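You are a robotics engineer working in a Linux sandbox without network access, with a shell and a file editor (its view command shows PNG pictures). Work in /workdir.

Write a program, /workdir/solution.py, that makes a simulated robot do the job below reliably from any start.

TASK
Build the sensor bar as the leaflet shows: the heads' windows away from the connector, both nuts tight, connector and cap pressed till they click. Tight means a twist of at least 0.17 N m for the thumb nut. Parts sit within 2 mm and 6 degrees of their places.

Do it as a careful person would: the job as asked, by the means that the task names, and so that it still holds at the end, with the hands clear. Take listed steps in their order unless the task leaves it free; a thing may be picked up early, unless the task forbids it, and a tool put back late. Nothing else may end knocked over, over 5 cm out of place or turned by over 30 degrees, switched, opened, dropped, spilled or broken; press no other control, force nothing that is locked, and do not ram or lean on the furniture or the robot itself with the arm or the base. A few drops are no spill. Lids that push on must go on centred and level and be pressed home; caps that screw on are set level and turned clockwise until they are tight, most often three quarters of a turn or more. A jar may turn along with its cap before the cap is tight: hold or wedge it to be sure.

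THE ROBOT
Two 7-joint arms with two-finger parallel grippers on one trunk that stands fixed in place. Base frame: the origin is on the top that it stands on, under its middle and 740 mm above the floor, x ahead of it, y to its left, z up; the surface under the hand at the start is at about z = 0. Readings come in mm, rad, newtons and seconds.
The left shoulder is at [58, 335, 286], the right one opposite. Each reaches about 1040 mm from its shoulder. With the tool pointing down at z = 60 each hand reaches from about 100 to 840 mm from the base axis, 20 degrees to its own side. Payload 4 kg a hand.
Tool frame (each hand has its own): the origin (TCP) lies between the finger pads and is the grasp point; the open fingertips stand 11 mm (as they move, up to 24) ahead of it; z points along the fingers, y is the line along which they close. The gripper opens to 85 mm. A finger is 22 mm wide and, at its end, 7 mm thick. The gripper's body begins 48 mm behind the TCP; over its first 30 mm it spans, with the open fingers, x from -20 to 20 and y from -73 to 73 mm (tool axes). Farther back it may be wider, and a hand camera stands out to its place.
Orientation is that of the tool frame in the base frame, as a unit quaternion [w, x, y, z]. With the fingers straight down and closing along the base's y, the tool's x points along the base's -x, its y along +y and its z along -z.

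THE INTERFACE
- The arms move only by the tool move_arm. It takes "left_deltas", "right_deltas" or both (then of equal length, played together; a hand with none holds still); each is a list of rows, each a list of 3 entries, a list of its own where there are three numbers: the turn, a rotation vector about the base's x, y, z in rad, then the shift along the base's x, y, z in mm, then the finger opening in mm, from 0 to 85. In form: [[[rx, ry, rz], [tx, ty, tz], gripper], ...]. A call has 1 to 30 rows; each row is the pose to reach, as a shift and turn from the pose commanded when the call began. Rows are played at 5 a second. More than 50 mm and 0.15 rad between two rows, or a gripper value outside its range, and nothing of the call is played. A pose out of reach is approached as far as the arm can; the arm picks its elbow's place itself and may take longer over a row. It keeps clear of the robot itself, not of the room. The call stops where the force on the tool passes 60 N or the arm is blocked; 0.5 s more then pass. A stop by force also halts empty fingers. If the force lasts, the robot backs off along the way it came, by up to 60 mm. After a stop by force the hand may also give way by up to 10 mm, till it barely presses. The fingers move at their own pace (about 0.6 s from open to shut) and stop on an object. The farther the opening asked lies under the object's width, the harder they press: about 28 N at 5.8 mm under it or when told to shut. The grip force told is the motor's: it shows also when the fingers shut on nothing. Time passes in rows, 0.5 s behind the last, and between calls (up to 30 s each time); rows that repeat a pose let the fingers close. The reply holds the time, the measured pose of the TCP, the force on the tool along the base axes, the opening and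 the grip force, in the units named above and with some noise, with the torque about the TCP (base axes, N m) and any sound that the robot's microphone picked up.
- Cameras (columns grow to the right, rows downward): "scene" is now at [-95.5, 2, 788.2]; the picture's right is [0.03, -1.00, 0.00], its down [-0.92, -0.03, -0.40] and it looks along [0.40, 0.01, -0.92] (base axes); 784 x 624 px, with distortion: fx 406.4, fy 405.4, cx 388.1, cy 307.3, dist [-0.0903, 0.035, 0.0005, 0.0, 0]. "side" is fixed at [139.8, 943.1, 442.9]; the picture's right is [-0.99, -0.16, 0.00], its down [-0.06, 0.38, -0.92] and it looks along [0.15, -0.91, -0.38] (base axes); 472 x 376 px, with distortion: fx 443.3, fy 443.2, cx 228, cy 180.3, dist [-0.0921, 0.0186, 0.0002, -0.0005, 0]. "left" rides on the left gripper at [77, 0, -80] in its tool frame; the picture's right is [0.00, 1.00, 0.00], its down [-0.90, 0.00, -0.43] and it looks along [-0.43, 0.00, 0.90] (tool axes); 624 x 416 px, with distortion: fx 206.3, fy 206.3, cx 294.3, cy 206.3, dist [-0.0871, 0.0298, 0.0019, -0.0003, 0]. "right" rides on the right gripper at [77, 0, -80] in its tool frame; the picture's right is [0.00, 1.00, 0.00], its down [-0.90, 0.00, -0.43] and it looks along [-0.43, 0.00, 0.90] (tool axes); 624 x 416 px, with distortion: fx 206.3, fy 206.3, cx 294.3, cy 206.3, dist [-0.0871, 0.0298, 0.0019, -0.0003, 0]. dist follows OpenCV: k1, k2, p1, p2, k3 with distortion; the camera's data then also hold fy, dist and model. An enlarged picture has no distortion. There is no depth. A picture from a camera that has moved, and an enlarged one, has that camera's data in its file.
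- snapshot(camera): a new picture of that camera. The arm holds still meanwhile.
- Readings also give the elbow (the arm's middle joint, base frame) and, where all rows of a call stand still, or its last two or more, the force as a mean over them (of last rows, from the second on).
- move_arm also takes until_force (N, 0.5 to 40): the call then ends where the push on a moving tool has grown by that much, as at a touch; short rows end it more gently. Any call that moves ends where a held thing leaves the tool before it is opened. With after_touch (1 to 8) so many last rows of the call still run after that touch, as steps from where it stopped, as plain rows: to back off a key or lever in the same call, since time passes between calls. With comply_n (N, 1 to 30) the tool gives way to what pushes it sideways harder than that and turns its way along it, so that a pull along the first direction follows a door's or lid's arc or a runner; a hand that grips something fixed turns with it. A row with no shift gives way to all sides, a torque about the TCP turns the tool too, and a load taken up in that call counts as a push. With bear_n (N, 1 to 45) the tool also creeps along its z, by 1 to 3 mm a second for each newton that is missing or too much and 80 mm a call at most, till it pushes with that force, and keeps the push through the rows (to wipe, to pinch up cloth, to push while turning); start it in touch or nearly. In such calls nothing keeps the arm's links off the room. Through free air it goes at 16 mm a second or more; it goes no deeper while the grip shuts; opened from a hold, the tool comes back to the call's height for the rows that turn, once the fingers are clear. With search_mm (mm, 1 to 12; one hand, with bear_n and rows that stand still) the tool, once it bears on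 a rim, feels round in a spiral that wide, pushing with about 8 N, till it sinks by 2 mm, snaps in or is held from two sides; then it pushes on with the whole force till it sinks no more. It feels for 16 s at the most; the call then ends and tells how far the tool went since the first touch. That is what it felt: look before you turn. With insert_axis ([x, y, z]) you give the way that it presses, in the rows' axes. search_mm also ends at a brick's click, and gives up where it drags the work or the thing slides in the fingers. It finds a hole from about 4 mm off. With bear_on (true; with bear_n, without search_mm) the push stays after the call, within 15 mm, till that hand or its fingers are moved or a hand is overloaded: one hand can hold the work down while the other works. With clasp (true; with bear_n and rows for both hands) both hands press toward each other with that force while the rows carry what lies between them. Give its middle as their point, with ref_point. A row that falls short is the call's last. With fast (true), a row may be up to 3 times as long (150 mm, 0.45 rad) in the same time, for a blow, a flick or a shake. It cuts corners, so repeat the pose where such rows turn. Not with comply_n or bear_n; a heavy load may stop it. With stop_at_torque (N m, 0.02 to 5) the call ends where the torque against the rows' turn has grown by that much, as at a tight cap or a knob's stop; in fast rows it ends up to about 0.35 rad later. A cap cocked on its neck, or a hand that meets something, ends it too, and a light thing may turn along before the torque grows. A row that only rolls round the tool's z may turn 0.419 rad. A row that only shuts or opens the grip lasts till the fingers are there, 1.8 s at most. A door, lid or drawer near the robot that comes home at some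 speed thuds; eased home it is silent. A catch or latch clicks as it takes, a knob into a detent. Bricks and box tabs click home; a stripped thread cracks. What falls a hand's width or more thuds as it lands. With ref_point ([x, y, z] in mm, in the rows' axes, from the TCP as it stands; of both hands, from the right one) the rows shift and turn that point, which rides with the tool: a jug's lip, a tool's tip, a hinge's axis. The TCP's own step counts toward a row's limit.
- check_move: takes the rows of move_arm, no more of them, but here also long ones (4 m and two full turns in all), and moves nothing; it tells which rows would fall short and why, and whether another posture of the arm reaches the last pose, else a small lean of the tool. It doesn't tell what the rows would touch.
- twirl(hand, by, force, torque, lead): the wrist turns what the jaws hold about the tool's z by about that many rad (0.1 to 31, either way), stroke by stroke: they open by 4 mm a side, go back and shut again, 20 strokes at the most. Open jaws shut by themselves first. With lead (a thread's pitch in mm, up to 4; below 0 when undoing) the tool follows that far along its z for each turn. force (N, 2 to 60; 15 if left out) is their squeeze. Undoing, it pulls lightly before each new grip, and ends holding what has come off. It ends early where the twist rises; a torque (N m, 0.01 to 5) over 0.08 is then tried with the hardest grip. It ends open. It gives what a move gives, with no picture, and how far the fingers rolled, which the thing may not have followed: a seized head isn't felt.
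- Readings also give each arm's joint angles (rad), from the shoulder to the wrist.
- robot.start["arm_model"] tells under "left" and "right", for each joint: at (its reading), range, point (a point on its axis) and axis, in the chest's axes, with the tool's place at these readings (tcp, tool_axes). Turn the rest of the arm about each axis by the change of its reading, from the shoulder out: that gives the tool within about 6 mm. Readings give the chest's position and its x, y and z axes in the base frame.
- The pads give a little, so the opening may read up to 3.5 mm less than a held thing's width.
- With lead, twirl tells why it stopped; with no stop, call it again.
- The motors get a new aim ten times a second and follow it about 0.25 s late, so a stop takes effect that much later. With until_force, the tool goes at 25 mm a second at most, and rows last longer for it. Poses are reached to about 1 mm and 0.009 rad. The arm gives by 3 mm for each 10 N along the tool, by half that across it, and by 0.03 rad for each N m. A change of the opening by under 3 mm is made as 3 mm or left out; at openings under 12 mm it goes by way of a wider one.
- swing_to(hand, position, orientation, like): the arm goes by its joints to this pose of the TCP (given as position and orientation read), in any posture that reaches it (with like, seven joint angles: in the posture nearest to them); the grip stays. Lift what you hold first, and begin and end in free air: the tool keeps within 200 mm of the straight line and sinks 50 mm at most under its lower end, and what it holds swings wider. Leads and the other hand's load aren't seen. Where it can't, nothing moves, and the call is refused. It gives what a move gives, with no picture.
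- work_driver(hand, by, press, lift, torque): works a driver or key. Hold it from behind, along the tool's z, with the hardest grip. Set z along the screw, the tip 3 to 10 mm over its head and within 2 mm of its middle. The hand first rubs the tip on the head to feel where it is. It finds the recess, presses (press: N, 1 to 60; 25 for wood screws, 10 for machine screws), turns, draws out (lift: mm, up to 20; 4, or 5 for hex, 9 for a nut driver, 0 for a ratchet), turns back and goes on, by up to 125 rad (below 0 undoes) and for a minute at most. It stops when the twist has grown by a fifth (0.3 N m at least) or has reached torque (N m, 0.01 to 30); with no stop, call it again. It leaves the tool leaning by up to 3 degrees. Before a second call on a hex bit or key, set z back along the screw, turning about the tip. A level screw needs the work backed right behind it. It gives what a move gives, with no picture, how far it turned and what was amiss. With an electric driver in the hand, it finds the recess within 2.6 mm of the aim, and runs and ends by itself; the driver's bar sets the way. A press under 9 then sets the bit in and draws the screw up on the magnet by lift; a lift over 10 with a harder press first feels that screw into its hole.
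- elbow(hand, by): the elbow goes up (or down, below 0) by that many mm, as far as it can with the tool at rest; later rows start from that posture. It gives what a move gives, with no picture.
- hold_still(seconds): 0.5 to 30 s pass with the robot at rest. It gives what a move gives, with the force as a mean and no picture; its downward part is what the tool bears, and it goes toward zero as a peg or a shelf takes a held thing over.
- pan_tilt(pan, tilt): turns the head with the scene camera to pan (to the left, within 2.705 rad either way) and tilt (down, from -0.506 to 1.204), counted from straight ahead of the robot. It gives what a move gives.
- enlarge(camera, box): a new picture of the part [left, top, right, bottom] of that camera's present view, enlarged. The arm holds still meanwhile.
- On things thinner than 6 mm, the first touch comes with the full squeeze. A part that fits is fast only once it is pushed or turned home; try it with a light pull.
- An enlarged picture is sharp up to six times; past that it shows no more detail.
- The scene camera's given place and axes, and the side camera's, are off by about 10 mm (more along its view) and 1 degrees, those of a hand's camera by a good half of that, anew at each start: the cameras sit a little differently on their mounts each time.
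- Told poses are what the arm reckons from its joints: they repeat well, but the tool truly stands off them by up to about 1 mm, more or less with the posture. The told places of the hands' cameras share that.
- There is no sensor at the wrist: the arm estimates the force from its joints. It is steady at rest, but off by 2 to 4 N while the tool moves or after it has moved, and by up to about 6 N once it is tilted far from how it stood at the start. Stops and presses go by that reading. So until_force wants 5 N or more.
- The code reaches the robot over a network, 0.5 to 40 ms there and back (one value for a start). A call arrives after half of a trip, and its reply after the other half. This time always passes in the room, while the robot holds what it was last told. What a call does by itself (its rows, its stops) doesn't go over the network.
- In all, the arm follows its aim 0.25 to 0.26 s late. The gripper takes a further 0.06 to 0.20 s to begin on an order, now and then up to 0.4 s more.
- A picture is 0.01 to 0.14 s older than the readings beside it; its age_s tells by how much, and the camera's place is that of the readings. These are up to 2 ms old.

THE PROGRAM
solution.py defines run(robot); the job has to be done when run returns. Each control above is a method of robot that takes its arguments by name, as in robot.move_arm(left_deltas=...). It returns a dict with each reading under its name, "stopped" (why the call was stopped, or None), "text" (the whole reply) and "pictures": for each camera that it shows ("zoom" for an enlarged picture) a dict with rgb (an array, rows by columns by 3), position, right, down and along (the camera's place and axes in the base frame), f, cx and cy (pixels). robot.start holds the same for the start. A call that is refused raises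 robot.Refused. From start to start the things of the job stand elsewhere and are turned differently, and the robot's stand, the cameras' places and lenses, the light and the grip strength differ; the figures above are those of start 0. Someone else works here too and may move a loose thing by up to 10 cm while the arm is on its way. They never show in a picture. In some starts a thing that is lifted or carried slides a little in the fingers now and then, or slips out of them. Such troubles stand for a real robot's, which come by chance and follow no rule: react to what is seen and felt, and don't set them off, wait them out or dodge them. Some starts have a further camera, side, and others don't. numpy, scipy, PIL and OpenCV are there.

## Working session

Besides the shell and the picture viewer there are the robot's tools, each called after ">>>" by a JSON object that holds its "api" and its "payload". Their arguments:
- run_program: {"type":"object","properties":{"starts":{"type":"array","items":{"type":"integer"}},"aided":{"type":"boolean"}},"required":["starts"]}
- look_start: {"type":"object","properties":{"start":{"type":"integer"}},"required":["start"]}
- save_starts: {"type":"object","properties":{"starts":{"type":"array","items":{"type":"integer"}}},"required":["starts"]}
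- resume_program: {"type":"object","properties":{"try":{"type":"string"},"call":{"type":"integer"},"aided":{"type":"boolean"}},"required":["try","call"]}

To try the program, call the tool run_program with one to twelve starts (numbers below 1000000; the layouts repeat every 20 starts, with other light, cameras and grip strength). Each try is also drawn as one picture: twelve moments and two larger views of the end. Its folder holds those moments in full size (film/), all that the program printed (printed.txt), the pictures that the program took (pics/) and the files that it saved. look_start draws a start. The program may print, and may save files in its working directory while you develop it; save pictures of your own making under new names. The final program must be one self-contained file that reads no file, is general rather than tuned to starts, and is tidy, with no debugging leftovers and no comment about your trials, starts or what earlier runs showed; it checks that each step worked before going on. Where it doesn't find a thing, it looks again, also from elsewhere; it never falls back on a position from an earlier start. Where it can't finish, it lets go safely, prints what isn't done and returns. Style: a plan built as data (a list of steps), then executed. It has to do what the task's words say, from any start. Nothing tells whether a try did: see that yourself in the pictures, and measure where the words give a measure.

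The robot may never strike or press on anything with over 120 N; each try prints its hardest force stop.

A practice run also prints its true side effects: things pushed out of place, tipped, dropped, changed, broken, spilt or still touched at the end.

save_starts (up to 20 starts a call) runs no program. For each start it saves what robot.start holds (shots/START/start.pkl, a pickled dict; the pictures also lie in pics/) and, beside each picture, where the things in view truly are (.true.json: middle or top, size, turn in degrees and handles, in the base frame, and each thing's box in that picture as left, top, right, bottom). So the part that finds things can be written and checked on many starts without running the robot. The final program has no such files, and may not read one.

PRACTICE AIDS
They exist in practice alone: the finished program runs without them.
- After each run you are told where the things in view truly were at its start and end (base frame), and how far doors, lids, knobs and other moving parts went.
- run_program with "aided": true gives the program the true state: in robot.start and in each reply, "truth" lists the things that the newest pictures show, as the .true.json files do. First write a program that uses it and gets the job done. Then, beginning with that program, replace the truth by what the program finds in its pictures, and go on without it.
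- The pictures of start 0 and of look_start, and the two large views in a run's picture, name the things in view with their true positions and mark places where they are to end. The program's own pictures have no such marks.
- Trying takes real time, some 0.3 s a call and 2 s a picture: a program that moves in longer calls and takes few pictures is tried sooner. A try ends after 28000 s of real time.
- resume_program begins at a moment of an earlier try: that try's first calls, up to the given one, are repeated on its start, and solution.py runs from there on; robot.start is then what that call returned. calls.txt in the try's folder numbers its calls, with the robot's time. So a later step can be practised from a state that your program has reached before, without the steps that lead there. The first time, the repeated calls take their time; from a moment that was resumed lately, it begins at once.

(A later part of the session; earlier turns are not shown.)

```bash
cd /workdir && cat src/h_hands.py
```

```text
# ---------------------------------------------------------------- grasps

LEANS = (-44 * DEG, 56 * DEG)           # how far the tool can lean with its fingertips at the bench
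TIPPING = (55, 50, 45, -35, -40, -45)   # the leans, in degrees, at which a thing is taken to be stood up


@dataclass
class Grasp:
    tool: np.ndarray        # the tool's pose when the fingers have shut
    width: float
    lean_after: float       # the tool's lean when it sets the thing down again
    cost: float
    opening: float = 0

    def way_in(self):
        """Where the tool starts, and where it pauses to look."""
        near = self.tool @ shift(z=-35)
        return [shift(z=70) @ near, near]


def level_way(yaw):
    return np.array([np.cos(yaw), np.sin(yaw), 0])


def tool_at(tips, yaw, lean, width, offset=0):
    """The tool with its fingertips' middle over a point, and their lower corner at its height."""
    lifted = shift(z=np.sin(abs(lean)) * FINGER + np.sin(lean) * -offset)
    return lifted @ above(tips, yaw, lean) @ shift(offset, 0, -fingertip(width))


def top_grasps(thing, leans):
    """Grasps from above, which leave a thing lying the way it does."""
    kind, points = thing.kind, thing.shape.points
    if thing.upright:
        base, tips, first, spacing = thing.pose, (0, 0, kind.hold[0]), 0, 180
    else:
        base, tips, spacing = np.eye(4), np.r_[thing.middle[:2], thing.level + 1.5], 90
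        first = heading(thing.pose, 2 * (thing.pose[2, 2] > -0.7))
    if kind.repeat == 0 and abs(thing.pose[2, 2]) > 0.7:
        spacing = 15
    for yaw, lean, offset in itertools.product(first + np.arange(0, 360, spacing) * DEG,
                                               np.array(leans) * DEG, kind.offsets):
        width = kind.hold[1] if thing.upright else np.ptp(points @ level_way(yaw + 90 * DEG))
        aside = offset + np.clip(16 * lean, -8, 8)      # brings the fingers' lower corner near the middle
        if kind.long or abs(aside) < 9 and FINGER * np.sin(abs(lean)) - aside * np.sin(lean) < 2.5:
            tool = base @ tool_at(tips, yaw, lean, width, aside)
            load = replace(thing, pose=inv(tool) @ thing.pose)
            skew = 0 if thing.upright else angle_between(squared(load, 1), load.pose)
            yield Grasp(tool, width, lean, 0.4 * abs(offset) + 12 * abs(lean) + 20 * skew)


def tipping_grasps(thing, leans):
    """Slanting grasps that tip a thing by about a quarter turn toward standing upright."""
    kind, points, lying = thing.kind, thing.shape.points, thing.pose[2, 2] > -0.7
    droop = -np.arcsin(thing.pose[2, 2]) if lying else 0
    if abs(droop) > 20 * DEG or -0.96 < thing.pose[2, 2] < -0.7:
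        return
    height = kind.tipping + 12 * np.sin(droop) if lying else min(kind.tipping, 0)
    aheads = [heading(thing.pose, 2) + np.pi] if lying else (
        heading(thing.pose) + np.arange(0, 360, 180 if kind.repeat else 30) * DEG)
    for ahead, lean in itertools.product(aheads, np.array(leans) * DEG):
        way = level_way(ahead)
        width = np.ptp(points @ level_way(ahead + 90 * DEG))
        tips = thing.middle + way * (((points - thing.middle) @ way).max() - height - FINGER * np.cos(lean))
        tips[2] = thing.level + 1
        after = lean - np.sign(lean) * (90 * DEG + droop)
        if abs(after - np.clip(after, *LEANS)) < 8 * DEG:
            yield Grasp(tool_at(tips, ahead + np.pi * (lean > 0), lean, width), width, after,
                        20 * min(abs(lean - 55 * DEG), abs(lean + 25 * DEG)))


def pivot(point, lean):
    """A turn about the y direction through a point."""
    return frame(point) @ turn(y=lean) @ frame(-point)


def squared(thing, axis):
    """A thing's pose, turned about its middle till it lies flush against a plane across this axis."""
    normal = thing.pose[axis, :3]
    flat = thing.kind.repeat or abs(normal[2]) > 0.7
    face = thing.pose[:3, :3] @ unit(normal * (abs(normal) == abs(normal).max() if flat else (1, 1, 0)))
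    spin = unit(np.cross(face, np.eye(3)[axis])) * np.arccos(min(1, face[axis]))
    return nudge(frame(thing.middle), np.r_[0, 0, 0, spin]) @ frame(-thing.middle) @ thing.pose


def landing(arm):
    """The pose in which the load will rest at the origin, and that of the tool that sets it down."""
    load = arm.load
    rest = squared(replace(load, pose=above((0, 0, 0), 0, arm.lean) @ load.pose), 2)
    rest = load.kind.lying(frame(axes=rest[:3, :3]))
    tool = rest @ inv(load.pose)
    lean = np.arctan2(-tool[0, 2], -tool[2, 2])
    tool = turn(y=np.clip(lean, *LEANS) - lean) @ tool
    lowest = min(carry(tool, load.shape.points)[:, 2].min(),
                 carry(tool, hand_points(arm.opening)[0])[:, 2].min() - 0.8)
    return rest, shift(z=-lowest) @ tool


# ---------------------------------------------------------------- handling

# How unsure the pose of a small and of a long thing in the fingers is, in the tool's axes.
HELD = (0.3, 0.2, 1, 0, 0.012, 0), (1.5, 0.7, 1.5, 0.01, 0.04, 0.01)
# How it may have slid there, from the likeliest on: across the fingers, downward, and about their grip.
SLIDES = [([0], [0], [0]), ([0], [-3, 3, 6, 9], [0]), ([0, -5, 5], [0, 4, 8], [0, -0.2, 0.2, -0.4, 0.4])]


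class Fitter(Bench):
    """Takes things up and puts them in their places."""

    def passages(self, room, poses, hand):
        """Postures at the first pose from which the tool can move on through the others."""
        for start in room.arm.postures(poses[0]):
            joints = start
            for pose in poses:
                joints = room.arm.solve(pose, joints)
                if joints is None or room.spare(joints, hand) < 0:
                    break
            else:
                yield start

    def roomy(self, thing, grasps, arm):
        """The grasps that have room, each as far open as fits, the best first."""
        room, failed, options = self.room(arm, thing), self.failures_at(thing), []
        for grasp in grasps:
            for margin in (5, 2.5):
                opening = grasp.width + 2 * margin
                gap = min(room.gap(carry(grasp.tool, points), needs)
                          for points, needs in map(hand_points, (opening, grasp.width)))
                if gap > 0:
                    failures = sum(angle_between(grasp.tool, tool) < 0.5 for tool in failed)
                    cost = grasp.cost - margin - min(gap, 4) + angle_between(grasp.tool, arm.pose)
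                    options.append(replace(grasp, opening=opening, cost=cost + 6 * failures))
                    break
        return sorted(options, key=lambda grasp: grasp.cost)

    def feasible(self, thing, arms, grasps):
        """Those of the grasps that these arms can make, the best first: arm, grasp, first posture."""
        grasps = self.roomy(thing, grasps, arms[0]) if arms else []
        for arm in arms:
            room = self.room(arm, thing)
            for grasp in grasps:
                poses = grasp.way_in() + [grasp.tool, shift(z=60) @ grasp.tool]
                for joints in itertools.islice(self.passages(room, poses, hand_points(grasp.opening)), 2):
                    yield arm, grasp, joints

    def onward_grasps(self, thing, placers, leans=TIPPING):
        """Grasps that take an upright thing to the bar, or that tip any other."""
        arms = self.nearest_arms(thing.middle)
        if thing.upright:
            return self.feasible(thing, [arm for arm in arms if arm in placers], top_grasps(thing, [0]))
        return self.feasible(thing, arms, tipping_grasps(thing, leans))

    def reach_for(self, grasps):
        """Brings a hand over the first of these grasps that it has a way to; gives arm and grasp, or None."""
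        for arm, grasp, joints in itertools.islice(grasps, 12):
            with contextlib.suppress(NoWay):
                arm.grip(grasp.opening)
                self.enter(arm, [joints])
                return arm, grasp
        return None

    def take(self, thing, arm, grasp):
        """Takes hold of the thing that the hand is over."""
        self.failures.append(grasp.tool)
        views = [arm.look(around(thing.shape, 12))]
        arm.go(grasp.way_in()[1], until_force=12)
        views.append(arm.look(around(thing.shape, 12)))
        views = [view.behind(self.solids(thing)) for view in views]
        found = refine(thing, views if thing.kind.long else views[1:])
        if fit(thing.kind.shape, found.pose, views[1:], LYING, 1).score < 0.33:
            raise Trouble(f"the {thing.name} isn't where it was")
        tool = found.pose @ inv(thing.pose) @ grasp.tool
        arm.go(tool @ shift(z=-22), until_force=8)
        arm.go(tool, 4, until_force=8)
        arm.grip(0)
        if not -4.5 < arm.opening - grasp.width < 2.5:
            raise Trouble(f"the fingers have missed the {thing.name}")
        self.things.remove(thing)
        self.failures.pop()
        arm.load = Thing(thing.name, inv(arm.pose) @ found.pose)
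        arm.load.pose = shift(y=-arm.load.middle[1]) @ squared(arm.load, 1)
        if thing.upright and not thing.kind.repeat:
            arm.load.pose = arm.load.pose @ turn(z=-heading(DOWN @ arm.load.pose))
        arm.held, arm.taken, arm.lean = arm.opening, arm.load.pose, grasp.lean_after

    def view_load(self, arm):
        return arm.look(carry(arm.pose, around(arm.load.shape, 12)))

    def measure_load(self, arm, views):
        """Finds out how the load sits in the fingers."""
        load, tool = arm.load, views[0].tool
        views = views if load.kind.long else views[:1]
        found = Fit(tool @ arm.taken, 0, -1)
        for slides in SLIDES:
            slack = HELD[load.kind.long or slides is SLIDES[-1]]
            guesses = [shift(z=-drop) @ tool @ shift(x) @ pivot(load.middle, lean) @ arm.taken
                       for x, drop, lean in itertools.product(*slides)]
            best = max((fit(load.kind.shape, guess, views, slack, 3, tool[:3, :3]) for guess in guesses), key=SUPPORT)
            if best.support > found.support + 0.15:
                found = best
            if found.score > 0.55:
                break
        if found.score < 0.3:
            raise Trouble(f"the {load.name} isn't seen in the fingers")
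        load.pose = inv(tool) @ found.pose
        if load.kind.long or apart(load.pose, arm.taken) > 2:
            arm.taken = load.pose

    def let_go(self, arm, pose):
        """Leaves the load, which comes to lie in this pose."""
        self.things.insert(0, Thing(arm.load.name, pose))
        arm.release()

    def free_places(self, arm, tool):
        """Frames on the bare bench with room all round, the handiest for this tool pose first."""
        grid = np.array([(x, self.bar[1, 3] + y, 6) for x in range(120, 541, 30) for y in range(-540, 541, 30)])
        strain = np.array([abs(norm(grid[:, :2] - one.foot[:2], axis=1) - 440) for one in self.arms])
        costs = 0.1 * strain[self.arms.index(arm)] + 0.04 * norm(grid - arm.pose[:3, 3], axis=1)
        solids, places = self.solids(), []
        for yaw in np.arange(0, 360, 30) * DEG:
            line = grid[:, None] + np.outer(np.linspace(-0.5, 0.5, 9), arm.load.kind.size * level_way(yaw))
            free = np.min([solid.distance(line.reshape(-1, 3)) for solid in solids], 0).reshape(-1, 9).min(1)
            total = costs + 12 * angle_between(turn(z=yaw) @ tool, arm.pose) - 0.6 * np.minimum(free, 75)
            places += [(cost, shift(x, y) @ turn(z=yaw)) for cost, (x, y, _) in zip(total[free > 30], grid[free > 30])]
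        return [place for _, place in sorted(places, key=operator.itemgetter(0))]

    def set_aside(self, arm, placers):
        """Sets the load down on the bare bench, where it is easy to take for one of these arms."""
        room, options = self.room(arm), []
        rest, tool = landing(arm)
        back = tool @ shift(z=-30)
        for place in self.free_places(arm, tool):
            if sum(apart(place, other) < 70 for other, _ in options) < 2:
                poses = [place @ pose for pose in (shift(z=50) @ tool, tool, back, shift(z=60) @ back)]
                joints = next(self.passages(room, poses, hand_points(arm.opening + 10)), None)
                onward = self.onward_grasps(Thing(arm.load.name, place @ rest), placers, TIPPING[:1])
                if joints is not None and any(onward):
                    options.append((place, joints))
            if len(options) == 8:
                break
        options.sort(key=lambda option: arm.effort(option[1]) // 1)
        place = options[self.convey(arm, [joints for _, joints in options])][0]
        with contextlib.suppress(Trouble):
            self.measure_load(arm, [self.view_load(arm)])
        rest, tool = landing(arm)
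        arm.go(shift(z=10) @ place @ tool, 10, until_force=8)
        arm.slide(shift(z=-0.6) @ place @ tool, 2, until_force=5)
        self.let_go(arm, place @ rest)

    # at the bar

    def placers(self, step):
        """The arms that reach a step's seat."""
        tips = carry(self.bar @ step.seat, (0, 0, KINDS[step.name].hold[0] + 24))
        return [arm for arm in self.arms if all(
            any(True for _ in arm.postures(above(tips + (0, 0, rise), heading(self.bar) + yaw)))
            for rise in (0, 110) for yaw in (0, np.pi))]

    def measure_bar(self, arm, views, but=None):
        """Finds out where the bar stands by this arm's reckoning; tells whether it is seen."""
        if arm.load:
            views = [view.behind(arm.load.shape.moved(view.tool).solids) for view in views]
        found = fit(self.built(but), arm.bar, views, (1.5, 1.5, 1, 0.003, 0.003, 0.005), 2.5)
        if found.score > 0.3:
            arm.bar = found.pose
        return found.score > 0.3

    def view_seat(self, arm, step, high):
        """Views of the whole bar, and close up of a seat with what is up to this high over it."""
        kind = KINDS[step.name]
        end = np.sign(carry(inv(self.bar) @ arm.pose, CAMERA[:3, 3])[0]) * STUDS[1]
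        close = area((end, 0), (35, 35), 0, high) if kind.long else area((0, 0), (24, 24), 0, high)
        return [arm.look(carry(self.bar @ step.seat, close)),
                arm.look(carry(self.bar, area((15, 0), (140, 45), 0, 60)))]

    def approach(self, arm, step):
        """Carries the load to over its seat, or beside it if it would hide the bar; gives the seat."""
        load, room = arm.load, self.room(arm)
        seats = [step.seat @ turn(z=yaw * DEG) for yaw in range(0, 360, load.kind.repeat or 180)]
        seats.sort(key=lambda seat: -(seat @ inv(load.pose))[0, 0] * step.seat[0, 3])
        options = []
        for seat, aside in itertools.product(seats, (-55, 55) if load.kind.long else (0,)):
            poses = [arm.bar @ shift(0, y, step.rise + z) @ seat @ inv(load.pose)
                     for y, z in ((aside, 25), (0, 12), (0, 4))]
            options += [(seat, joints) for joints in itertools.islice(
                self.passages(room, poses, hand_points(arm.opening)), 2)]
        if not step.seat[0, 3]:
            options.sort(key=lambda option: arm.effort(option[1]))
        return options[self.convey(arm, [joints for _, joints in options])][0]

    def line_up(self, arm, step):
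        """Brings the load exactly over its seat; gives the tool's pose that seats it."""
        arm.bar = flattened(arm.bar)
        load, seat = arm.load, self.approach(arm, step)
        high = step.rise + 12 + load.kind.shape.points[:, 2].max()
        views = self.view_seat(arm, step, high) if load.kind.long else [self.view_load(arm)]
        self.measure_load(arm, views)
        seen = load.kind.long and self.measure_bar(arm, views)
        goal = arm.bar @ seat @ inv(load.pose)
        arm.go(shift(z=step.rise + 12) @ goal, 15, until_force=8)
        for _ in range(4):
            views = self.view_seat(arm, step, high)
            self.measure_load(arm, views)
            seen = self.measure_bar(arm, views) or seen
            last, goal = goal, arm.bar @ seat @ inv(load.pose)
            arm.go(shift(z=step.rise + 12) @ goal)
            if apart(last, goal) < 1.5 and angle_between(last, goal) < 0.02:
                break
        if not seen:
            raise Trouble("the bar isn't seen")
        return goal

    def put_in(self, arm, step):
        """Lowers the load into its seat, as far as it goes without force."""
        for _ in range(3):
            goal = self.line_up(arm, step)
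            arm.go(shift(z=step.rise + 4) @ goal, 4, until_force=8)
            arm.slide(shift(z=step.stop - 1) @ goal, 2, until_force=8)
            if arm.pose[2, 3] - goal[2, 3] > step.stop + 1.5:
                arm.bear(10, search_mm=2)
            if arm.clicked or arm.pose[2, 3] - goal[2, 3] < step.stop + np.clip((step.rise - step.stop) / 2, 1.5, 3):
                return goal
            arm.go(shift(z=step.rise + 15) @ goal, 10)
        raise Trouble(f"the {step.name} doesn't go in")

    def sits(self, arm, step):
        """Whether this arm's camera sees a step's part in its place."""
        shape = KINDS[step.name].shape
        views = self.view_seat(arm, step, shape.points[:, 2].max())
        seen = self.measure_bar(arm, [view.behind(step.shape.moved(arm.bar).solids) for view in views], step)
        views = [view.behind(self.built(step).moved(arm.bar).solids) for view in views]
        seat = arm.bar @ step.seat
        found = fit(shape, seat, views, (1, 1, 0.5, 0.02, 0.02, 0.04), 3)
        due, shown = (views[0].project(carry(pose, shape.points)) for pose in (seat, found.pose))
        miss = norm(shown - due, axis=1) / views[0].scale(carry(seat, shape.points))
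        return seen and found.score > 0.3 and miss.max() < 2

    def inspect(self, step):
        """Whether a step's part is seen in its place, from one side or another."""
        place = carry(self.bar @ step.seat, KINDS[step.name].shape.points).max(0)
        place[:2] = (self.bar @ step.seat)[:2, 3]
        for side in range(2):
            with contextlib.suppress(NoWay):
                if self.sits(self.face(place, 230, side), step):
                    return True
        return False

    def fetch(self, step):
        """Gets a step's part into a hand, upright; gives the arm."""
        placers = self.placers(step)
        for _ in range(5):
            thing = self.locate(step.name)
            onward = self.reach_for(self.onward_grasps(thing, placers))
            found = onward or self.reach_for(self.feasible(
                thing, self.nearest_arms(thing.middle), top_grasps(thing, [0, 15, -15, 30, -30])))
            if not found:
                self.failures.append(frame(thing.middle))
                raise Trouble(f"no hand can get at the {step.name}")
            arm, grasp = found
            self.take(thing, arm, grasp)
            if onward and thing.upright:
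                return arm
            self.set_aside(arm, placers)
        raise Trouble(f"the {step.name} won't come to hand")

    def do(self, step):
        """Fetches a step's part, fits it, and makes sure that it sits."""
        arm = self.fetch(step)
        arm.clicked = False
        goal = arm.bar @ step.seat @ inv(arm.load.pose)
        if not (step.finish and apart(arm.pose, goal) < step.stop + 3):     # else it is half fitted already
            goal = self.put_in(arm, step)
        if step.finish:
            step.finish(arm, goal)
        self.done.append(step)
        arm.release()
        if not (self.sits(arm, step) or self.inspect(step)):
            self.reject(step)

    def reject(self, step):
        """Counts a part as loose again; not one that has been made fast, as that would lift the bar."""
        if not step.finish:
            self.done.remove(step)
            self.things.insert(0, Thing(step.name, self.bar @ step.seat))
        raise Trouble(f"the {step.name} isn't seen in its place")

    def look_over(self, coming):
        """Checks the small parts that lie loose in the bar, while the long one that is to cover them is aside."""
        if KINDS[coming.name].long and any(thing.name == coming.name and thing.level < 15 for thing in self.things):
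            for step in itertools.takewhile(lambda step: not KINDS[step.name].long, self.done[::-1]):
                if not step.finish and not self.inspect(step):
                    self.reject(step)

    def recover(self, carrying):
        """Empties the hands and lifts them clear; a load is carried to the bench, or else put down where it is."""
        for arm in self.arms:
            load = arm.load
            if load and arm.opening < arm.held - 4:
                arm.load, self.lost[load.name] = None, carry(arm.pose, load.middle)
            elif load and carrying and arm.order == 0:
                self.set_aside(arm, self.arms)
            elif load:
                if arm.order == 0:
                    arm.slide(shift(z=-arm.pose[2, 3]) @ arm.aim, 4, until_force=6)
                self.let_go(arm, arm.pose @ load.pose)
            if arm not in self.parked:
                arm.grip(max(arm.order, min(OPEN, arm.opening + 8)))
                arm.slide(shift(z=max(0, 130 - arm.pose[2, 3])) @ arm.aim, 15, until_force=15)
```

```bash
cd /workdir && cat src/c_vision.py src/i_plan.py
```

```text
# ---------------------------------------------------------------- vision

class View:
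    """An undistorted picture with its camera's pose, and bodies that block the sight."""

    def __init__(self, picture, mount_error, gains=1):
        axes = np.stack([picture[name] for name in ("right", "down", "along")], 1)
        self.told = frame(picture["position"], Rotation.from_matrix(axes).as_matrix())
        self.pose = self.told @ mount_error
        self.f, self.middle = picture["f"], np.array([picture["cx"], picture["cy"]])
        self.plain = np.float32(picture["rgb"] * gains)
        grey = self.plain.mean(2, keepdims=True)
        self.rgb = grey + (self.plain - grey) * 170 / (grey + 20)       # as colourful in shadow as in light
        self.blinds = []

    def behind(self, solids):
        """This view with more bodies in the way."""
        view = copy.copy(self)
        view.blinds = self.blinds + list(solids)
        return view

    def project(self, points):
        local = (points - self.pose[:3, 3]) @ self.pose[:3, :3]
        return self.middle + self.f * local[..., :2] / np.maximum(local[..., 2:], 1)

    def shows(self, points, border=3):
        pixels = self.project(points)
        size = np.array(self.rgb.shape[1::-1])
        seen = ((pixels > border) & (pixels < size - 1 - border)).all(-1)
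        for solid in self.blinds:
            if seen.any() and self.overlaps(solid, pixels[seen]):
                seen[seen] = ~solid.hides(self.pose[:3, 3], points[seen], 1.0)
        return seen

    def overlaps(self, solid, pixels):
        outline = self.project(solid.points)
        return ((outline.min(0) < pixels.max(0) + 10) & (outline.max(0) > pixels.min(0) - 10)).all()

    def scale(self, points):
        """Pixels per mm at these points."""
        return self.f / np.maximum((points - self.pose[:3, 3]) @ self.pose[:3, 2], 1)

    def sample(self, pixels, blur=0):
        image = cv2.GaussianBlur(self.rgb, (0, 0), blur) if blur > 0.4 else self.rgb
        return cv2.remap(image, pixels.astype(np.float32), None, cv2.INTER_LINEAR,
                         borderMode=cv2.BORDER_REPLICATE)

    def flat(self, plane, half, grain):
        """The picture laid on a plane: its colours, and where they are valid."""
        a, b = np.meshgrid(*(np.arange(-int(h / grain), int(h / grain) + 1) * grain for h in half))
        points = carry(plane, np.stack([a, b, 0 * a], -1))
        coarse = points[1::3, 1::3]
        valid = np.uint8(self.shows(coarse.reshape(-1, 3), 5)).reshape(coarse.shape[:2])
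        valid = cv2.resize(valid, a.shape[::-1], interpolation=cv2.INTER_NEAREST)
        return self.sample(self.project(points), 0.4 * grain * self.scale(plane[:3, 3])), valid


def edges(shape, pose, eye, spacing, fine=False):
    """Points on the lines that an eye sees of a shape, their tangents and shades.

    Seen from the eye, a line has its inside to the left of its tangent.
    """
    eye = carry(inv(pose), eye)
    lines = shape.marks + [(line, ANY) for line, normals in shape.creases
                           if fine and (normals @ unit(eye - line[0]) > 0.1).all()]
    for solid in shape.solids:
        if solid.shade is not None:
            rays = solid.points - eye
            back = -unit(rays.mean(0))
            across = unit(np.cross(back, np.eye(3)[np.argmin(abs(back))]))
            flat = rays @ np.c_[across, np.cross(back, across)] / -(rays @ back)[:, None]
            lines.append((solid.points[ConvexHull(flat).vertices], solid.shade))
    found = []
    for line, shade in lines:
        sides = np.diff(line if len(line) == 2 else np.r_[line, line[:1]], axis=0)
        ends = np.cumsum(norm(sides, axis=1))
        count = max(2 * min(len(sides), 4), int(ends[-1] / spacing))
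        along = (np.arange(count) + 0.5) * ends[-1] / count
        side = np.searchsorted(ends, along)
        tangents = unit(sides[side])
        points = line[side] + sides[side] - tangents * (ends[side] - along)[:, None]
        found.append(np.c_[points, tangents, np.tile(shade, (count, 1))])
    found = np.concatenate(found)
    for solid in shape.solids:
        alike = solid.shade is not None and solid.shade.any() and (found[:, 6:] == solid.shade).all(1)
        ends = found[:, :3] + (found[:, :3] - eye) * np.reshape(alike, (-1, 1))
        found = found[~solid.hides(eye, ends, -0.15)]
    return carry(pose, found[:, :3]), found[:, 3:6] @ pose[:3, :3].T, found[:, 6:]


def support(agreement, length, shape):
    """What edges of this length say for a shape: like their agreement, but more edges say more."""
    return 0.3 + (agreement - 0.3) * length / shape.girth


def measure(shape, pose, view, reach):
    """Looks for a shape's edges within `reach` of where the pose puts them.

    Gives the edge points, how a shift of each moves its edge, the edges' offsets
    (mm), how clear they are (0 to 1), and the length of edge that each stands for.
    """
    spacing = np.clip(8 / view.scale(pose[:3, 3]), shape.girth / 700, shape.girth / 220)
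    points, tangents, shades = edges(shape, pose, view.pose[:3, 3], spacing, view.scale(pose[:3, 3]) > 1.7)
    seen = view.shows(points)
    points, tangents, shades = points[seen], tangents[seen], shades[seen]
    if len(points) == 0:
        return points, points, *np.zeros((3, 0))
    pixels, scale = view.project(points), view.scale(points)
    strokes = (view.project(points + 0.1 * tangents) - pixels) / 0.1
    along, length = unit(strokes), spacing * norm(strokes, axis=1) / scale
    outward = np.c_[-along[:, 1], along[:, 0]]
    pitch = np.maximum(reach * scale, 3) / 12
    steps = np.arange(-16, 17)
    comb = pixels[:, None] + outward[:, None] * (pitch[:, None] * steps)[..., None]
    profile = np.mean([view.sample(comb + along[:, None] * side) for side in (-1.5, 0, 1.5)], 0)
    width = max(1.0, 0.9 / np.median(pitch))
    fall = -2.5 * width * gaussian_filter1d(profile, width, axis=1, order=1, mode="nearest")
    contrast = np.where(shades.any(1)[:, None], (fall * shades[:, None]).sum(2), norm(fall, axis=2))
    left, mid, right = contrast[:, :-2], contrast[:, 1:-1], contrast[:, 2:]
    merit = np.where((mid >= left) & (mid > right), mid, 0) * np.exp(-(steps[1:-1] / 11) ** 2)
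    best = np.arange(len(points)), merit.argmax(1)
    left, mid, right = left[best], mid[best], right[best]
    place = steps[1:-1][best[1]] + 0.5 * (right - left) / np.maximum(2 * mid - left - right, 1e-6)
    clear = np.where(merit[best] > 0, mid ** 2 / (mid ** 2 + 12 ** 2), 0)
    slant = ((pixels - view.middle) * outward).sum(1) / view.f
    pull = np.c_[outward, -slant] @ view.pose[:3, :3].T
    return points, pull, np.where(clear > 0, place * pitch / scale, 0), clear, length


@dataclass
class Fit:
    pose: np.ndarray
    score: float            # the share of the visible edges that the pictures bear out
    support: float          # the measure for comparing poses


SCORE, SUPPORT = operator.attrgetter("score"), operator.attrgetter("support")


def fit(shape, guess, views, slack, reach=3.0, axes=np.eye(3)):
    """The pose near `guess` that lays a shape's edges on those in the pictures.

    slack: how unsure the guess is, in three shifts and three turns about `axes`.
    """
    basis = np.kron(np.eye(2), axes) * np.asarray(slack, float)
    state = np.zeros(6)
    grain = min(1 / view.scale(guess[:3, 3]) for view in views)
    least = max(0.4, 2 * grain)
    for span in np.geomspace(max(reach, least), least, 6):
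        pose = nudge(guess, basis @ state)
        points, pull, offset, clear, length = map(np.concatenate, zip(
            *(measure(shape, pose, view, span) for view in views)))
        if len(points) < 12:
            return Fit(guess, 0.0, 0.0)
        slope = np.c_[pull, np.cross(points - pose[:3, 3], pull)] @ basis
        trust = 30 * len(views) / max(len(points), 100) / max(0.06, 0.3 * grain) ** 2
        step = np.zeros(6)
        for _ in range(5):
            miss = offset - slope @ step
            weight = trust * clear / (1 + (miss / (0.35 * span)) ** 2) ** 2
            step = np.linalg.solve(slope.T * weight @ slope + np.eye(6),
                                   slope.T * weight @ offset - state)
        state += step
    score = np.average(clear * (abs(offset - slope @ step) < max(0.35, grain)), weights=length)
    return Fit(nudge(guess, basis @ state), score, support(score, length.sum() / len(views) ** 0.5, shape))


def match(shape, poses, view, plane, half, grain, keep=1):
    """Slides a shape, in each of these poses, over a plane by up to `half` either way.

    Gives the best places as (support, pose).
    """
    eye = carry(inv(plane), view.pose[:3, 3])
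    spacing = max(shape.girth / 60, grain)

    def cast(points):
        rays = carry(inv(plane), points) - eye
        return (eye - rays * eye[2] / rays[:, 2:])[:, :2] / grain

    stencils = []
    for pose in poses:
        points, tangents, shades = edges(shape, pose, view.pose[:3, 3], spacing, grain < 1)
        along = (cast(points + 0.1 * tangents) - cast(points)) @ (1, 1j)
        inward = np.round(np.angle(along * 1j) / (15 * DEG)).astype(int) % 24
        stencils.append((np.round(cast(points)).astype(int), inward, shades))
    rim = max(abs(places).max() for places, _, _ in stencils) + 1
    steps = (np.array(half) / grain).astype(int)
    image, valid = view.flat(plane, (steps + rim + 0.5) * grain, grain)
    image = cv2.GaussianBlur(image, (0, 0), 0.8)
    rise = (cv2.Sobel(image, -1, 1, 0) + 1j * cv2.Sobel(image, -1, 0, 1)) * valid[..., None] / 3

    @functools.cache
    def slopes(shade):
        if any(shade):
            slope = rise @ np.float32(shade)
            return slope / np.sqrt(abs(slope) ** 2 + 10 ** 2)
        return (rise ** 2).sum(2) / ((abs(rise) ** 2).sum(2) + 10 ** 2)

    @functools.cache
    def response(shade, inward):
        angle = inward * 15 * DEG * (1 if any(shade) else 2)
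        return np.float32((slopes(shade) * np.exp(-1j * angle)).real)

    wide, high = 2 * steps + 1
    scores = np.zeros((len(poses), high, wide), np.float32)
    for score, (places, inward, shades) in zip(scores, stencils):
        for (a, b), way, shade in zip((places + rim).tolist(), inward.tolist(), shades.tolist()):
            score += response(tuple(shade), way)[b:b + high, a:a + wide]
        score[:] = support(score / len(places), len(places) * spacing, shape)
    best = scores.max(0)
    rows, columns = np.nonzero(best == maximum_filter(best, size=int(10 / grain) | 1))
    found = []
    for index in np.argsort(-best[rows, columns])[:keep]:
        b, a = rows[index], columns[index]
        slide = plane[:3, :2] @ ((a, b) - steps) * grain
        found.append((float(best[b, a]), frame(slide) @ poses[scores[:, b, a].argmax()]))
    return found



# ---------------------------------------------------------------- the job

def press(arm, goal):
    """Presses the load home till it clicks."""
    for force in (18, 26, 36):
        if not arm.clicked:
            arm.bear(force)
    if not arm.clicked:
        raise Trouble(f"the {arm.load.name} doesn't click")


def screw(arm, goal):
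    """Turns the load down its thread till it is tight: 0.17 N m, and more if the grip allows."""
    for enough in [0.21] * 8 + [0.18] * 2:
        if arm.twirl(0.25) >= enough:
            return
        arm.go(frame(goal[:3, 3] + (0, 0, 1), arm.aim[:3, :3]), 4, until_force=8)
    raise Trouble(f"the {arm.load.name} doesn't get tight")


@dataclass(eq=False)
class Step:
    name: str               # the part
    seat: np.ndarray        # its place in the bar's frame
    entry: float            # the height at which it meets what guides it there
    stop: float = 0         # how far over its seat it comes to rest by itself
    finish: object = None   # what takes it the rest of the way

    @property
    def rise(self):
        return self.entry - self.seat[2, 3]

    @property
    def shape(self):
        return KINDS[self.name].shape.moved(self.seat)


PLAN = [
    Step("board", shift(0, 0, BASE_TOP), STUD_TOP),
    *[Step("head", shift(x, 0, 26), 29) for x in POCKETS],
    Step("connector", shift(SOCKET, 0, 12.3), 21, 3, press),
    Step("baffle", shift(0, 0, 21), STUD_TOP),
    *[Step(f"{colour} lens", shift(x, 0, 40), 45)
      for colour, x in zip(("red", "green", "yellow", "purple"), SEATS)],
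    Step("cover", shift(0, 0, 45), STUD_TOP),
    *[Step("nut", shift(x, 0, 53), STUD_TOP, 6, screw) for x in STUDS],
    Step("cap", shift(SOCKET, 0, 30), 41, 5, press),
]
TRIES = 8       # for each step


def work(fitter):
    """Goes through the plan; a step that fails is cleared up and tried again."""
    tries = collections.Counter()
    while fitter.to_do():
        step = fitter.to_do()[0]
        tries[step] += 1
        if tries[step] > TRIES:
            raise Trouble(f"the {step.name} has failed {TRIES} times")
        try:
            fitter.look_over(step)
            fitter.do(step)
        except Trouble as trouble:
            print(f"Trouble with the {step.name}: {trouble}.")
            persist(fitter.recover, (True, True, False))


def run(robot):
    fitter = Fitter(robot)
    try:
        persist(fitter.survey, (0, 30))
        work(fitter)
    except Trouble as trouble:
        print(f"Giving up: {trouble}.")
    finally:
        with contextlib.suppress(Trouble):
            persist(fitter.recover, (True, False))
            for arm in fitter.arms:
                fitter.park(arm)
        left = ", ".join(step.name for step in fitter.to_do())
        print(f"Not fitted: {left}." if left else "The sensor bar is built.")
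```

```bash
cd /workdir && cat src/e_arm.py src/f_room.py
```

```text
# ---------------------------------------------------------------- arms

DOWN = turn(y=np.pi)
LOOK = 25.5 * DEG
CAMERA = frame((77, 0, -80), [[0, -np.cos(LOOK), -np.sin(LOOK)], [1, 0, 0],
                              [0, -np.sin(LOOK), np.cos(LOOK)]])
WRIST = 309.5           # from the wrist's bend to the TCP
FINGER = 11             # half a finger's width
OPEN = 85
GIVE = 0.4              # how far the arm gives for each newton along the fingers


def fingertip(opening):
    """How far the fingertips stand ahead of the TCP at this opening."""
    return 0.97 * np.sqrt(57.15 ** 2 - (opening / 2 - 4.9) ** 2) - 30.95


def hand_solids(opening):
    """Fingers, links and palm in the tool's frame."""
    tip, gap = fingertip(opening), opening / 2
    solids = [slab(76, 86, -150, -58)]
    for side in (-1, 1):
        finger = [(FINGER, gap, tip), (FINGER, gap + 7, tip), (FINGER, gap + 14, tip - 9),
                  (FINGER, gap + 14, tip - 40), (FINGER, gap, tip - 40)]
        links = [(14, gap, tip - 38), (14, gap + 32, tip - 41), (20, 73, -62), (20, 4, -75),
                 (20, gap, tip - 50)]
        solids += [Solid([(x * half, side * y, z) for half, y, z in corners for x in (-1, 1)])
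                   for corners in (finger, links)]
    return solids


@functools.lru_cache(64)
def hand_points(opening):
    """Points on the hand's skin in the tool's frame, and the room that each needs."""
    tip, gap = fingertip(opening), opening / 2
    fingers = [(x, side * (gap + y), tip - back) for side in (-1, 1) for x in np.linspace(-11, 11, 5)
               for y, back in ((0, 0), (3.5, 0), (7, 0), (0, 9), (13, 9), (0, 22), (13, 22), (13, 36))]
    links = [(x, side * y, z) for side in (-1, 1) for x in (-15, 0, 15)
             for y, z in ((gap + 16, tip - 40), (gap + 31, tip - 43), (72, -60))]
    body = [circle(45, z, corners=10) for z in (-75, -120, -170, -220)]
    boxes = [oblong(34, 30, z, 86)[::2] for z in (-75, -112)] + [
        oblong(26, 40, z, -50)[::2] for z in (-72, -120)] + [oblong(30, 90, -155, 58)[::2]]
    rest = np.concatenate([links] + body + boxes)
    return np.r_[fingers, rest], np.r_[np.full(len(fingers), 0.6), np.full(len(rest), 5.0)]


def skin(shape):
    """Points on the box around a shape."""
    low, high = shape.points.min(0), shape.points.max(0)
    return np.array(list(itertools.product(*(
        np.linspace(a, b, int((b - a) / 25) + 2) for a, b in zip(low, high)))))


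def above(point, yaw, lean=0):
    """The tool at a point, pointing down, its camera toward yaw + 180 degrees and raised by lean."""
    return frame(point) @ turn(z=yaw) @ DOWN @ turn(y=lean)


class Arm:
    """One arm with its hand and camera."""

    def __init__(self, robot, side):
        self.robot, self.side = robot, side
        self.outward = 1 if side == "left" else -1
        model = robot.start["arm_model"][side]
        chest = frame(robot.start["chest position"], np.transpose(robot.start["chest axes"]))
        self.zero = np.array(model["at"])
        self.limits = np.array(model["range"]) + (0.1, -0.1)
        self.limits[3] = 0.3, model["range"][3][1] - 0.05
        self.pivots = carry(chest, model["point"])
        self.hinges = unit(np.array(model["axis"]) @ chest[:3, :3].T)
        self.end = chest @ frame(model["tcp"], np.transpose(model["tool_axes"]))
        self.foot = self.pivots[0] * (1, 1, 0)
        self.mount_error = np.eye(4)
        self.bar = None             # the bar's pose by this arm's reckoning
        self.gains = 1              # the camera's colour balance
        self.load = None            # the thing in the fingers, with its pose in the tool's frame
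        self.held = 0               # the opening that the load was taken with
        self.taken = None           # the load's pose as it was taken, or has slid to
        self.lean = 0               # the lean with which the tool is to set it down
        self.clicked = False        # whether something has been heard to snap in
        self.bias = np.zeros(3)     # from the told TCP to where the camera's data put it
        self.order = OPEN           # the opening that was last asked for
        self.read(robot.start)
        self.aim = self.pose        # the pose that was last asked for

    # kinematics

    def chain(self, joints):
        """The joints' places and axes, and the tool's pose, at these angles."""
        axes, place = np.eye(3), np.zeros(3)
        pivots, hinges = np.empty((7, 3)), np.empty((7, 3))
        for i, angle in enumerate(joints - self.zero):
            pivots[i], hinges[i] = axes @ self.pivots[i] + place, axes @ self.hinges[i]
            axes = axes @ rotation(self.hinges[i] * angle)
            place = pivots[i] - axes @ self.pivots[i]
        return pivots, hinges, frame(place, axes) @ self.end

    def solve(self, pose, seed):
        """Joint angles near the seed, with its elbow roll, that reach a pose; or None."""
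        joints, free = np.array(seed, float), [0, 1, 3, 4, 5, 6]
        for _ in range(25):
            pivots, hinges, tool = self.chain(joints)
            miss = between(tool, pose) * (1, 1, 1, 300, 300, 300)
            if norm(miss) < 0.2:
                inside = (joints > self.limits[:, 0]) & (joints < self.limits[:, 1])
                return joints if inside.all() and abs(joints[5]) > 0.2 else None
            slope = np.c_[np.cross(hinges, tool[:3, 3] - pivots), 300 * hinges][free]
            step = np.linalg.solve(slope @ slope.T + 25 * np.eye(6), slope @ miss)
            joints[free] += step / max(1, 1.5 * abs(step[:5]).max())
            joints = (joints + np.pi) % (2 * np.pi) - np.pi
        return None

    def postures(self, pose):
        """Joint angles that reach a pose with the elbow up and the wrist not turned over."""
        reach = carry(pose, (0, 0, -WRIST)) - self.foot - (0, 0, 286)
        if not 238 < norm(reach) < 728:
            return
        bend = np.arccos((reach @ reach - 421 ** 2 - 314 ** 2) / (2 * 421 * 314))
        lean = np.arccos(reach[2] / norm(reach)) - np.arcsin(314 * np.sin(bend) / norm(reach))
        swing = -self.outward * np.arctan2(reach[1], reach[0])
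        for roll in (0, -0.5, 0.5, -1, 1):
            joints = self.solve(pose, [swing + roll / 2, lean, roll, bend, 0, 1, 0])
            if joints is not None and abs(joints[4]) < 1.8:
                yield joints

    def effort(self, joints):
        """How far a posture is from the present one, and from a plain one."""
        return norm((joints - self.joints) * (1, 1, 1, 1, 1, 1, 0.3)) + abs(joints[2])

    def links(self, joints):
        """Balls along the arm from the shoulder to the wrist, as x, y, z, radius."""
        pivots, _, tool = self.chain(joints)
        corners = [pivots[1], pivots[3], pivots[5], carry(tool, (0, 0, -200))]
        line = np.concatenate([np.linspace(a, b, n, endpoint=False)
                               for a, b, n in zip(corners, corners[1:], (8, 7, 3))])
        return np.c_[line, np.r_[75, 68, np.full(5, 58), 62, 65, np.full(6, 52), 58, 50, 48]], tool

    def outline(self):
        """Points on the hand and its load in the tool's frame, and the room that each needs."""
        points, room = hand_points(self.opening)
        if self.load:
            load = skin(self.load.shape)
            points, room = np.r_[points, load], np.r_[room, np.full(len(load), 2.0)]
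        return points, room

    # motion

    def ask(self, control, **arguments):
        try:
            return control(**arguments)
        except self.robot.Refused as why:
            raise NoWay(f"the robot has refused: {why}") from None

    def read(self, reply):
        w, x, y, z = reply[self.side + "_orientation"]
        self.pose = frame(self.bias + reply[self.side + "_position"],
                          Rotation.from_quat([x, y, z, w]).as_matrix())
        self.joints = np.array(reply[self.side + "_joint angles"])
        self.opening = reply[self.side + "_opening"]
        self.squeeze = reply[self.side + "_grasp_force"]
        self.force = np.array(reply[self.side + "_force"])
        self.stopped, self.text = reply["stopped"], reply["text"]
        self.clicked |= bool(re.search(r"heard:.*(snap|click)", self.text))

    def feel_load(self):
        if self.load and self.opening < self.held - 4:
            raise Trouble(f"the {self.load.name} has slipped out of the fingers")

    def play(self, steps, **how):
        """Plays steps from the aim; tells whether they ran to their end."""
        rows = [[list(step[3:]), list(step[:3]), float(self.order)] for step in steps]
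        self.read(self.ask(self.robot.move_arm, **{self.side + "_deltas": rows}, **how))
        last = steps[-1]
        if self.stopped and "row's line" in self.stopped and norm(last[:3]) > 0:
            last = last * (between(self.aim, self.pose)[:3] @ last[:3]) / (last[:3] @ last[:3])
        self.aim = nudge(self.aim, last)
        miss = between(self.aim, self.pose)
        if norm(miss[:3]) > 3 or norm(miss[3:]) > 0.03:
            self.aim = self.pose
        elif not how:
            self.aim = nudge(self.aim, 0.3 * miss)
        self.feel_load()
        return not self.stopped

    def slide(self, pose, pace=30, **how):
        """Moves straight to a pose, `pace` mm a row; tells whether it got there."""
        step = between(self.aim, pose)
        count = int(np.clip(np.ceil(norm(step[:3]) / pace), 1, 28))
        count = max(count, int(np.ceil(norm(step[3:]) / 0.12)))
        steps = [step * (i + 1) / count for i in range(count)]
        return self.play(steps + [step], **how) and apart(self.pose, pose) < 4

    def go(self, pose, pace=30, **how):
        if not (self.slide(pose, pace, **how) or not self.stopped and self.slide(pose, pace, **how)):
            raise Trouble(f"the {self.side} hand stopped short: {self.stopped}")

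    def bear(self, force, **how):
        """Presses along the fingers with this force, then eases off."""
        self.play([np.zeros(6)] * 2, bear_n=force, **how)
        self.aim = self.pose @ shift(z=GIVE * max(0, -self.force @ self.pose[:3, 2] - 2))
        self.slide(self.pose)

    def grip(self, opening):
        self.order = opening
        self.play([np.zeros(6)] * 2)

    def release(self):
        """Opens the fingers and draws back."""
        self.load = None
        self.grip(self.held + 10)
        self.go(self.aim @ shift(z=-30), 10)
        self.go(shift(z=60) @ self.aim)

    def twirl(self, torque):
        """Turns the load clockwise by a few strokes; gives the twist at which it has stopped, or 0."""
        self.read(self.ask(self.robot.twirl, hand=self.side, by=10, force=15, torque=torque, lead=PITCH))
        self.aim, stopped = self.pose, self.stopped or ""
        self.grip(self.held + 10)
        if "shut on nothing" in stopped:
            raise Trouble(f"the fingers have lost the {self.load.name}")
        slipped = re.search(r"at about ([\d.]+) N m", stopped)
        return torque if "rose to the torque" in stopped else float(slipped[1]) if slipped else 0

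    def swings(self, postures):
        """Goes through these postures; tells whether the robot had a way to each."""
        for joints in postures:
            pose = self.chain(joints)[2]
            x, y, z, w = Rotation.from_matrix(pose[:3, :3]).as_quat()
            try:
                self.read(self.ask(self.robot.swing_to, hand=self.side, position=list(pose[:3, 3]),
                                   orientation=[w, x, y, z], like=list(joints)))
            except NoWay:
                return False
            self.aim = self.pose
            self.feel_load()
            if self.stopped:
                raise Trouble(f"the {self.side} arm was stopped: {self.stopped}")
        return True

    # pictures

    def look(self, points):
        """An enlarged picture of these points."""
        box = box_around(self.robot.start["pictures"][self.side],
                         self.pose @ CAMERA @ self.mount_error, points)
        view = View(self.ask(self.robot.enlarge, camera=self.side, box=box)["pictures"]["zoom"],
                    self.mount_error, self.gains)
        view.tool = view.told @ inv(CAMERA)
        change = 0.5 * (view.tool[:3, 3] - self.pose[:3, 3])
        self.bias = self.bias + change
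        self.pose, self.aim = frame(change) @ self.pose, frame(change) @ self.aim
        view.blinds = [solid.moved(view.tool) for solid in hand_solids(self.opening)]
        return view


def box_around(lens, camera, points):
    """The part of a camera's plain picture that shows these points."""
    size = np.array(lens["rgb"].shape[1::-1])
    local = carry(inv(camera), points)
    flat = np.clip(local[:, :2] / np.maximum(local[:, 2:], 1), -1.7, 1.7)
    square = np.minimum((flat ** 2).sum(1, keepdims=True), 3.5)
    k1, k2 = lens.get("dist", (0, 0))[:2]
    pixels = flat * (1 + k1 * square + k2 * square ** 2) * lens["f"] + (lens["cx"], lens["cy"])
    low = np.clip(pixels.min(0) - 4, 0, size - 40)
    high = np.clip(pixels.max(0) + 4, low + 10, size)
    grow = np.maximum(size / 7 - (high - low), 0) / 2
    return [int(edge) for edge in np.r_[np.maximum(low - grow, 0), np.minimum(high + grow, size)]]


# ---------------------------------------------------------------- room to move

def balls(start, end, radius):
    count = int(norm(np.subtract(end, start)) / 30) + 2
    return np.c_[np.linspace(start, end, count), np.full(count, radius)]


MAST = np.r_[balls((0, 0, 0), (0, 0, 140), 46), balls((10, 0, 130), (50, 0, 130), 32),
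             balls((0, 0, 150), (-200, 0, 760), 40), balls((-110, 0, 810), (-110, 0, 830), 110)]
PARTITION = 740         # nothing of the robot goes farther ahead than this
LOOSE = 34              # no loose thing reaches this high, wherever it is put

# Ways to bow a path: not at all, outward, inward, and round the arm's foot either way.
BOWS = np.array([(0, 0, 0, 0, 0, 0, 0), (0, 0.2, 0, -0.45, 0, 0.25, 0), (0, -0.2, 0, 0.4, 0, -0.2, 0),
                 (0.25, 0, 0, 0, 0, 0, 0), (-0.25, 0, 0, 0, 0, 0, 0)])


class Room:
    """What one arm has to keep clear of: the bench, things on it, and the robot."""

    def __init__(self, arm, other, others_joints, solids):
        self.arm, self.solids = arm, solids
        self.bounds = np.array([[s.points.min(0), s.points.max(0)] for s in solids]).reshape(-1, 2, 3)
        links, tool = other.links(others_joints)
        hand = balls(tool[:3, 3], carry(tool, (0, 0, -200)), 95)
        self.others = np.r_[MAST, balls(other.foot, other.foot + (0, 0, 240), 50), links, hand]
        self.column = balls(arm.foot, arm.foot + (0, 0, 240), 50)

    def gap(self, points, room):
        """How much the tightest of these points has to spare."""
        spare = np.minimum(points[:, 2], PARTITION - points[:, 0])
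        near = ((self.bounds[:, 0] < points.max(0) + 15) & (self.bounds[:, 1] > points.min(0) - 15))
        for index in np.nonzero(near.all(1))[0]:
            spare = np.minimum(spare, self.solids[index].distance(points))
        return (spare - room).min()

    def spare(self, joints, hand, air=0):
        """The room to spare in a posture; `air` is kept on top between hand and things."""
        links, tool = self.arm.links(joints)
        points = carry(tool, hand[0])
        dots = np.c_[points[::2], np.zeros(len(points[::2]))]

        def apart_from(mine, theirs):
            return (norm(mine[:, None, :3] - theirs[:, :3], axis=2) - mine[:, 3:] - theirs[:, 3]).min()

        robot = min(apart_from(np.r_[links[2:], dots], self.others),
                    apart_from(np.r_[links[13:], dots], np.r_[self.column, links[:4]]))
        return min(robot - 8, self.gap(points, hand[1] + air), self.gap(links[:, :3], links[:, 3] + 15))

    def route(self, start, goal, hand):
        """Postures that lead from start to goal with room to spare all the way; or None."""
        floor = min(0, self.spare(start, hand, 12) - 1, self.spare(goal, hand, 12) - 1)
        detours = sorted(itertools.product((0, -0.15, -0.3, -0.5, -0.8), (0, -0.25, 0.25, -0.5, 0.5, -0.9)),
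                         key=norm)
        for lean, bend in detours:
            aside = np.array([0, lean, 0, bend, 0, -lean - bend, 0])
            stops = [start + (goal - start) * share + aside for share in (0.15, 0.85)]
            stops = [np.clip(stop, *self.arm.limits.T) for stop in stops] if aside.any() else []
            stops = [start] + stops + [goal]
            if all(self.spare(joints, hand, 12) > floor for a, b in zip(stops, stops[1:])
                   for joints in np.linspace(a, b, int(norm(b - a) / 0.07) + 2)[1:]):
                return [hop for a, b in zip(stops, stops[1:]) for hop in self.hops(a, b)]
        return None

    def lowest(self, pose, hand, air):
        """The pose at the least height at which the hand has this much air all round."""
        pose = shift(z=max(air + 3, LOOSE) - carry(pose, hand[0])[:, 2].min()) @ pose
        while pose[2, 3] < 300 and self.gap(carry(pose, hand[0]), hand[1] + air) < 0:
            pose = shift(z=5) @ pose
        return pose

    def skim(self, start, goal, bow, hand, air):
        """Postures from over start to over goal that keep the hand low over the bench; or None.

        bow: what is added to the joint angles halfway.
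        """
        def way(count):
            return np.linspace(start, goal, count) + np.outer(np.sin(np.linspace(0, np.pi, count)), bow)

        track = [carry(self.arm.chain(joints)[2], hand[0]) for joints in way(7)]
        line = way(4 * int(norm(np.diff(track, axis=0), axis=2).max(1).sum() / 130) + 5)
        poses = [self.lowest(self.arm.chain(joints)[2], hand, air) for joints in line]
        heights = maximum_filter([pose[2, 3] for pose in poses], 7, mode="nearest")
        stops = [self.arm.solve(shift(z=height - pose[2, 3]) @ pose, joints)
                 for joints, pose, height in list(zip(line, poses, heights))[::4]]
        if any(stop is None for stop in stops):
            return None
        floor = min(0, self.spare(stops[0], hand, air / 2) - 1)
        clear = all(self.spare(joints, hand, air / 2) > floor
                    for a, b in zip(stops, stops[1:]) for joints in np.linspace(a, b, 5))
        return stops if clear else None

    def hops(self, start, goal):
        """Splits a way in joint space into hops that each run nearly straight."""
        middle = (start + goal) / 2
        a, m, b = (self.arm.chain(joints)[2][:3, 3] for joints in (start, middle, goal))
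        if norm(m - (a + b) / 2) < 90 and m[2] > min(a[2], b[2]) - 25:
            return [goal]
        return self.hops(start, middle) + self.hops(middle, goal)


def rest_posture(arm):
    """Folded out to its own side, where it hides nothing and is in no one's way."""
    return np.array([-1.95, 0.3, 0, 1.75, 0, np.pi - 2.05, 0.4 * arm.outward])
```

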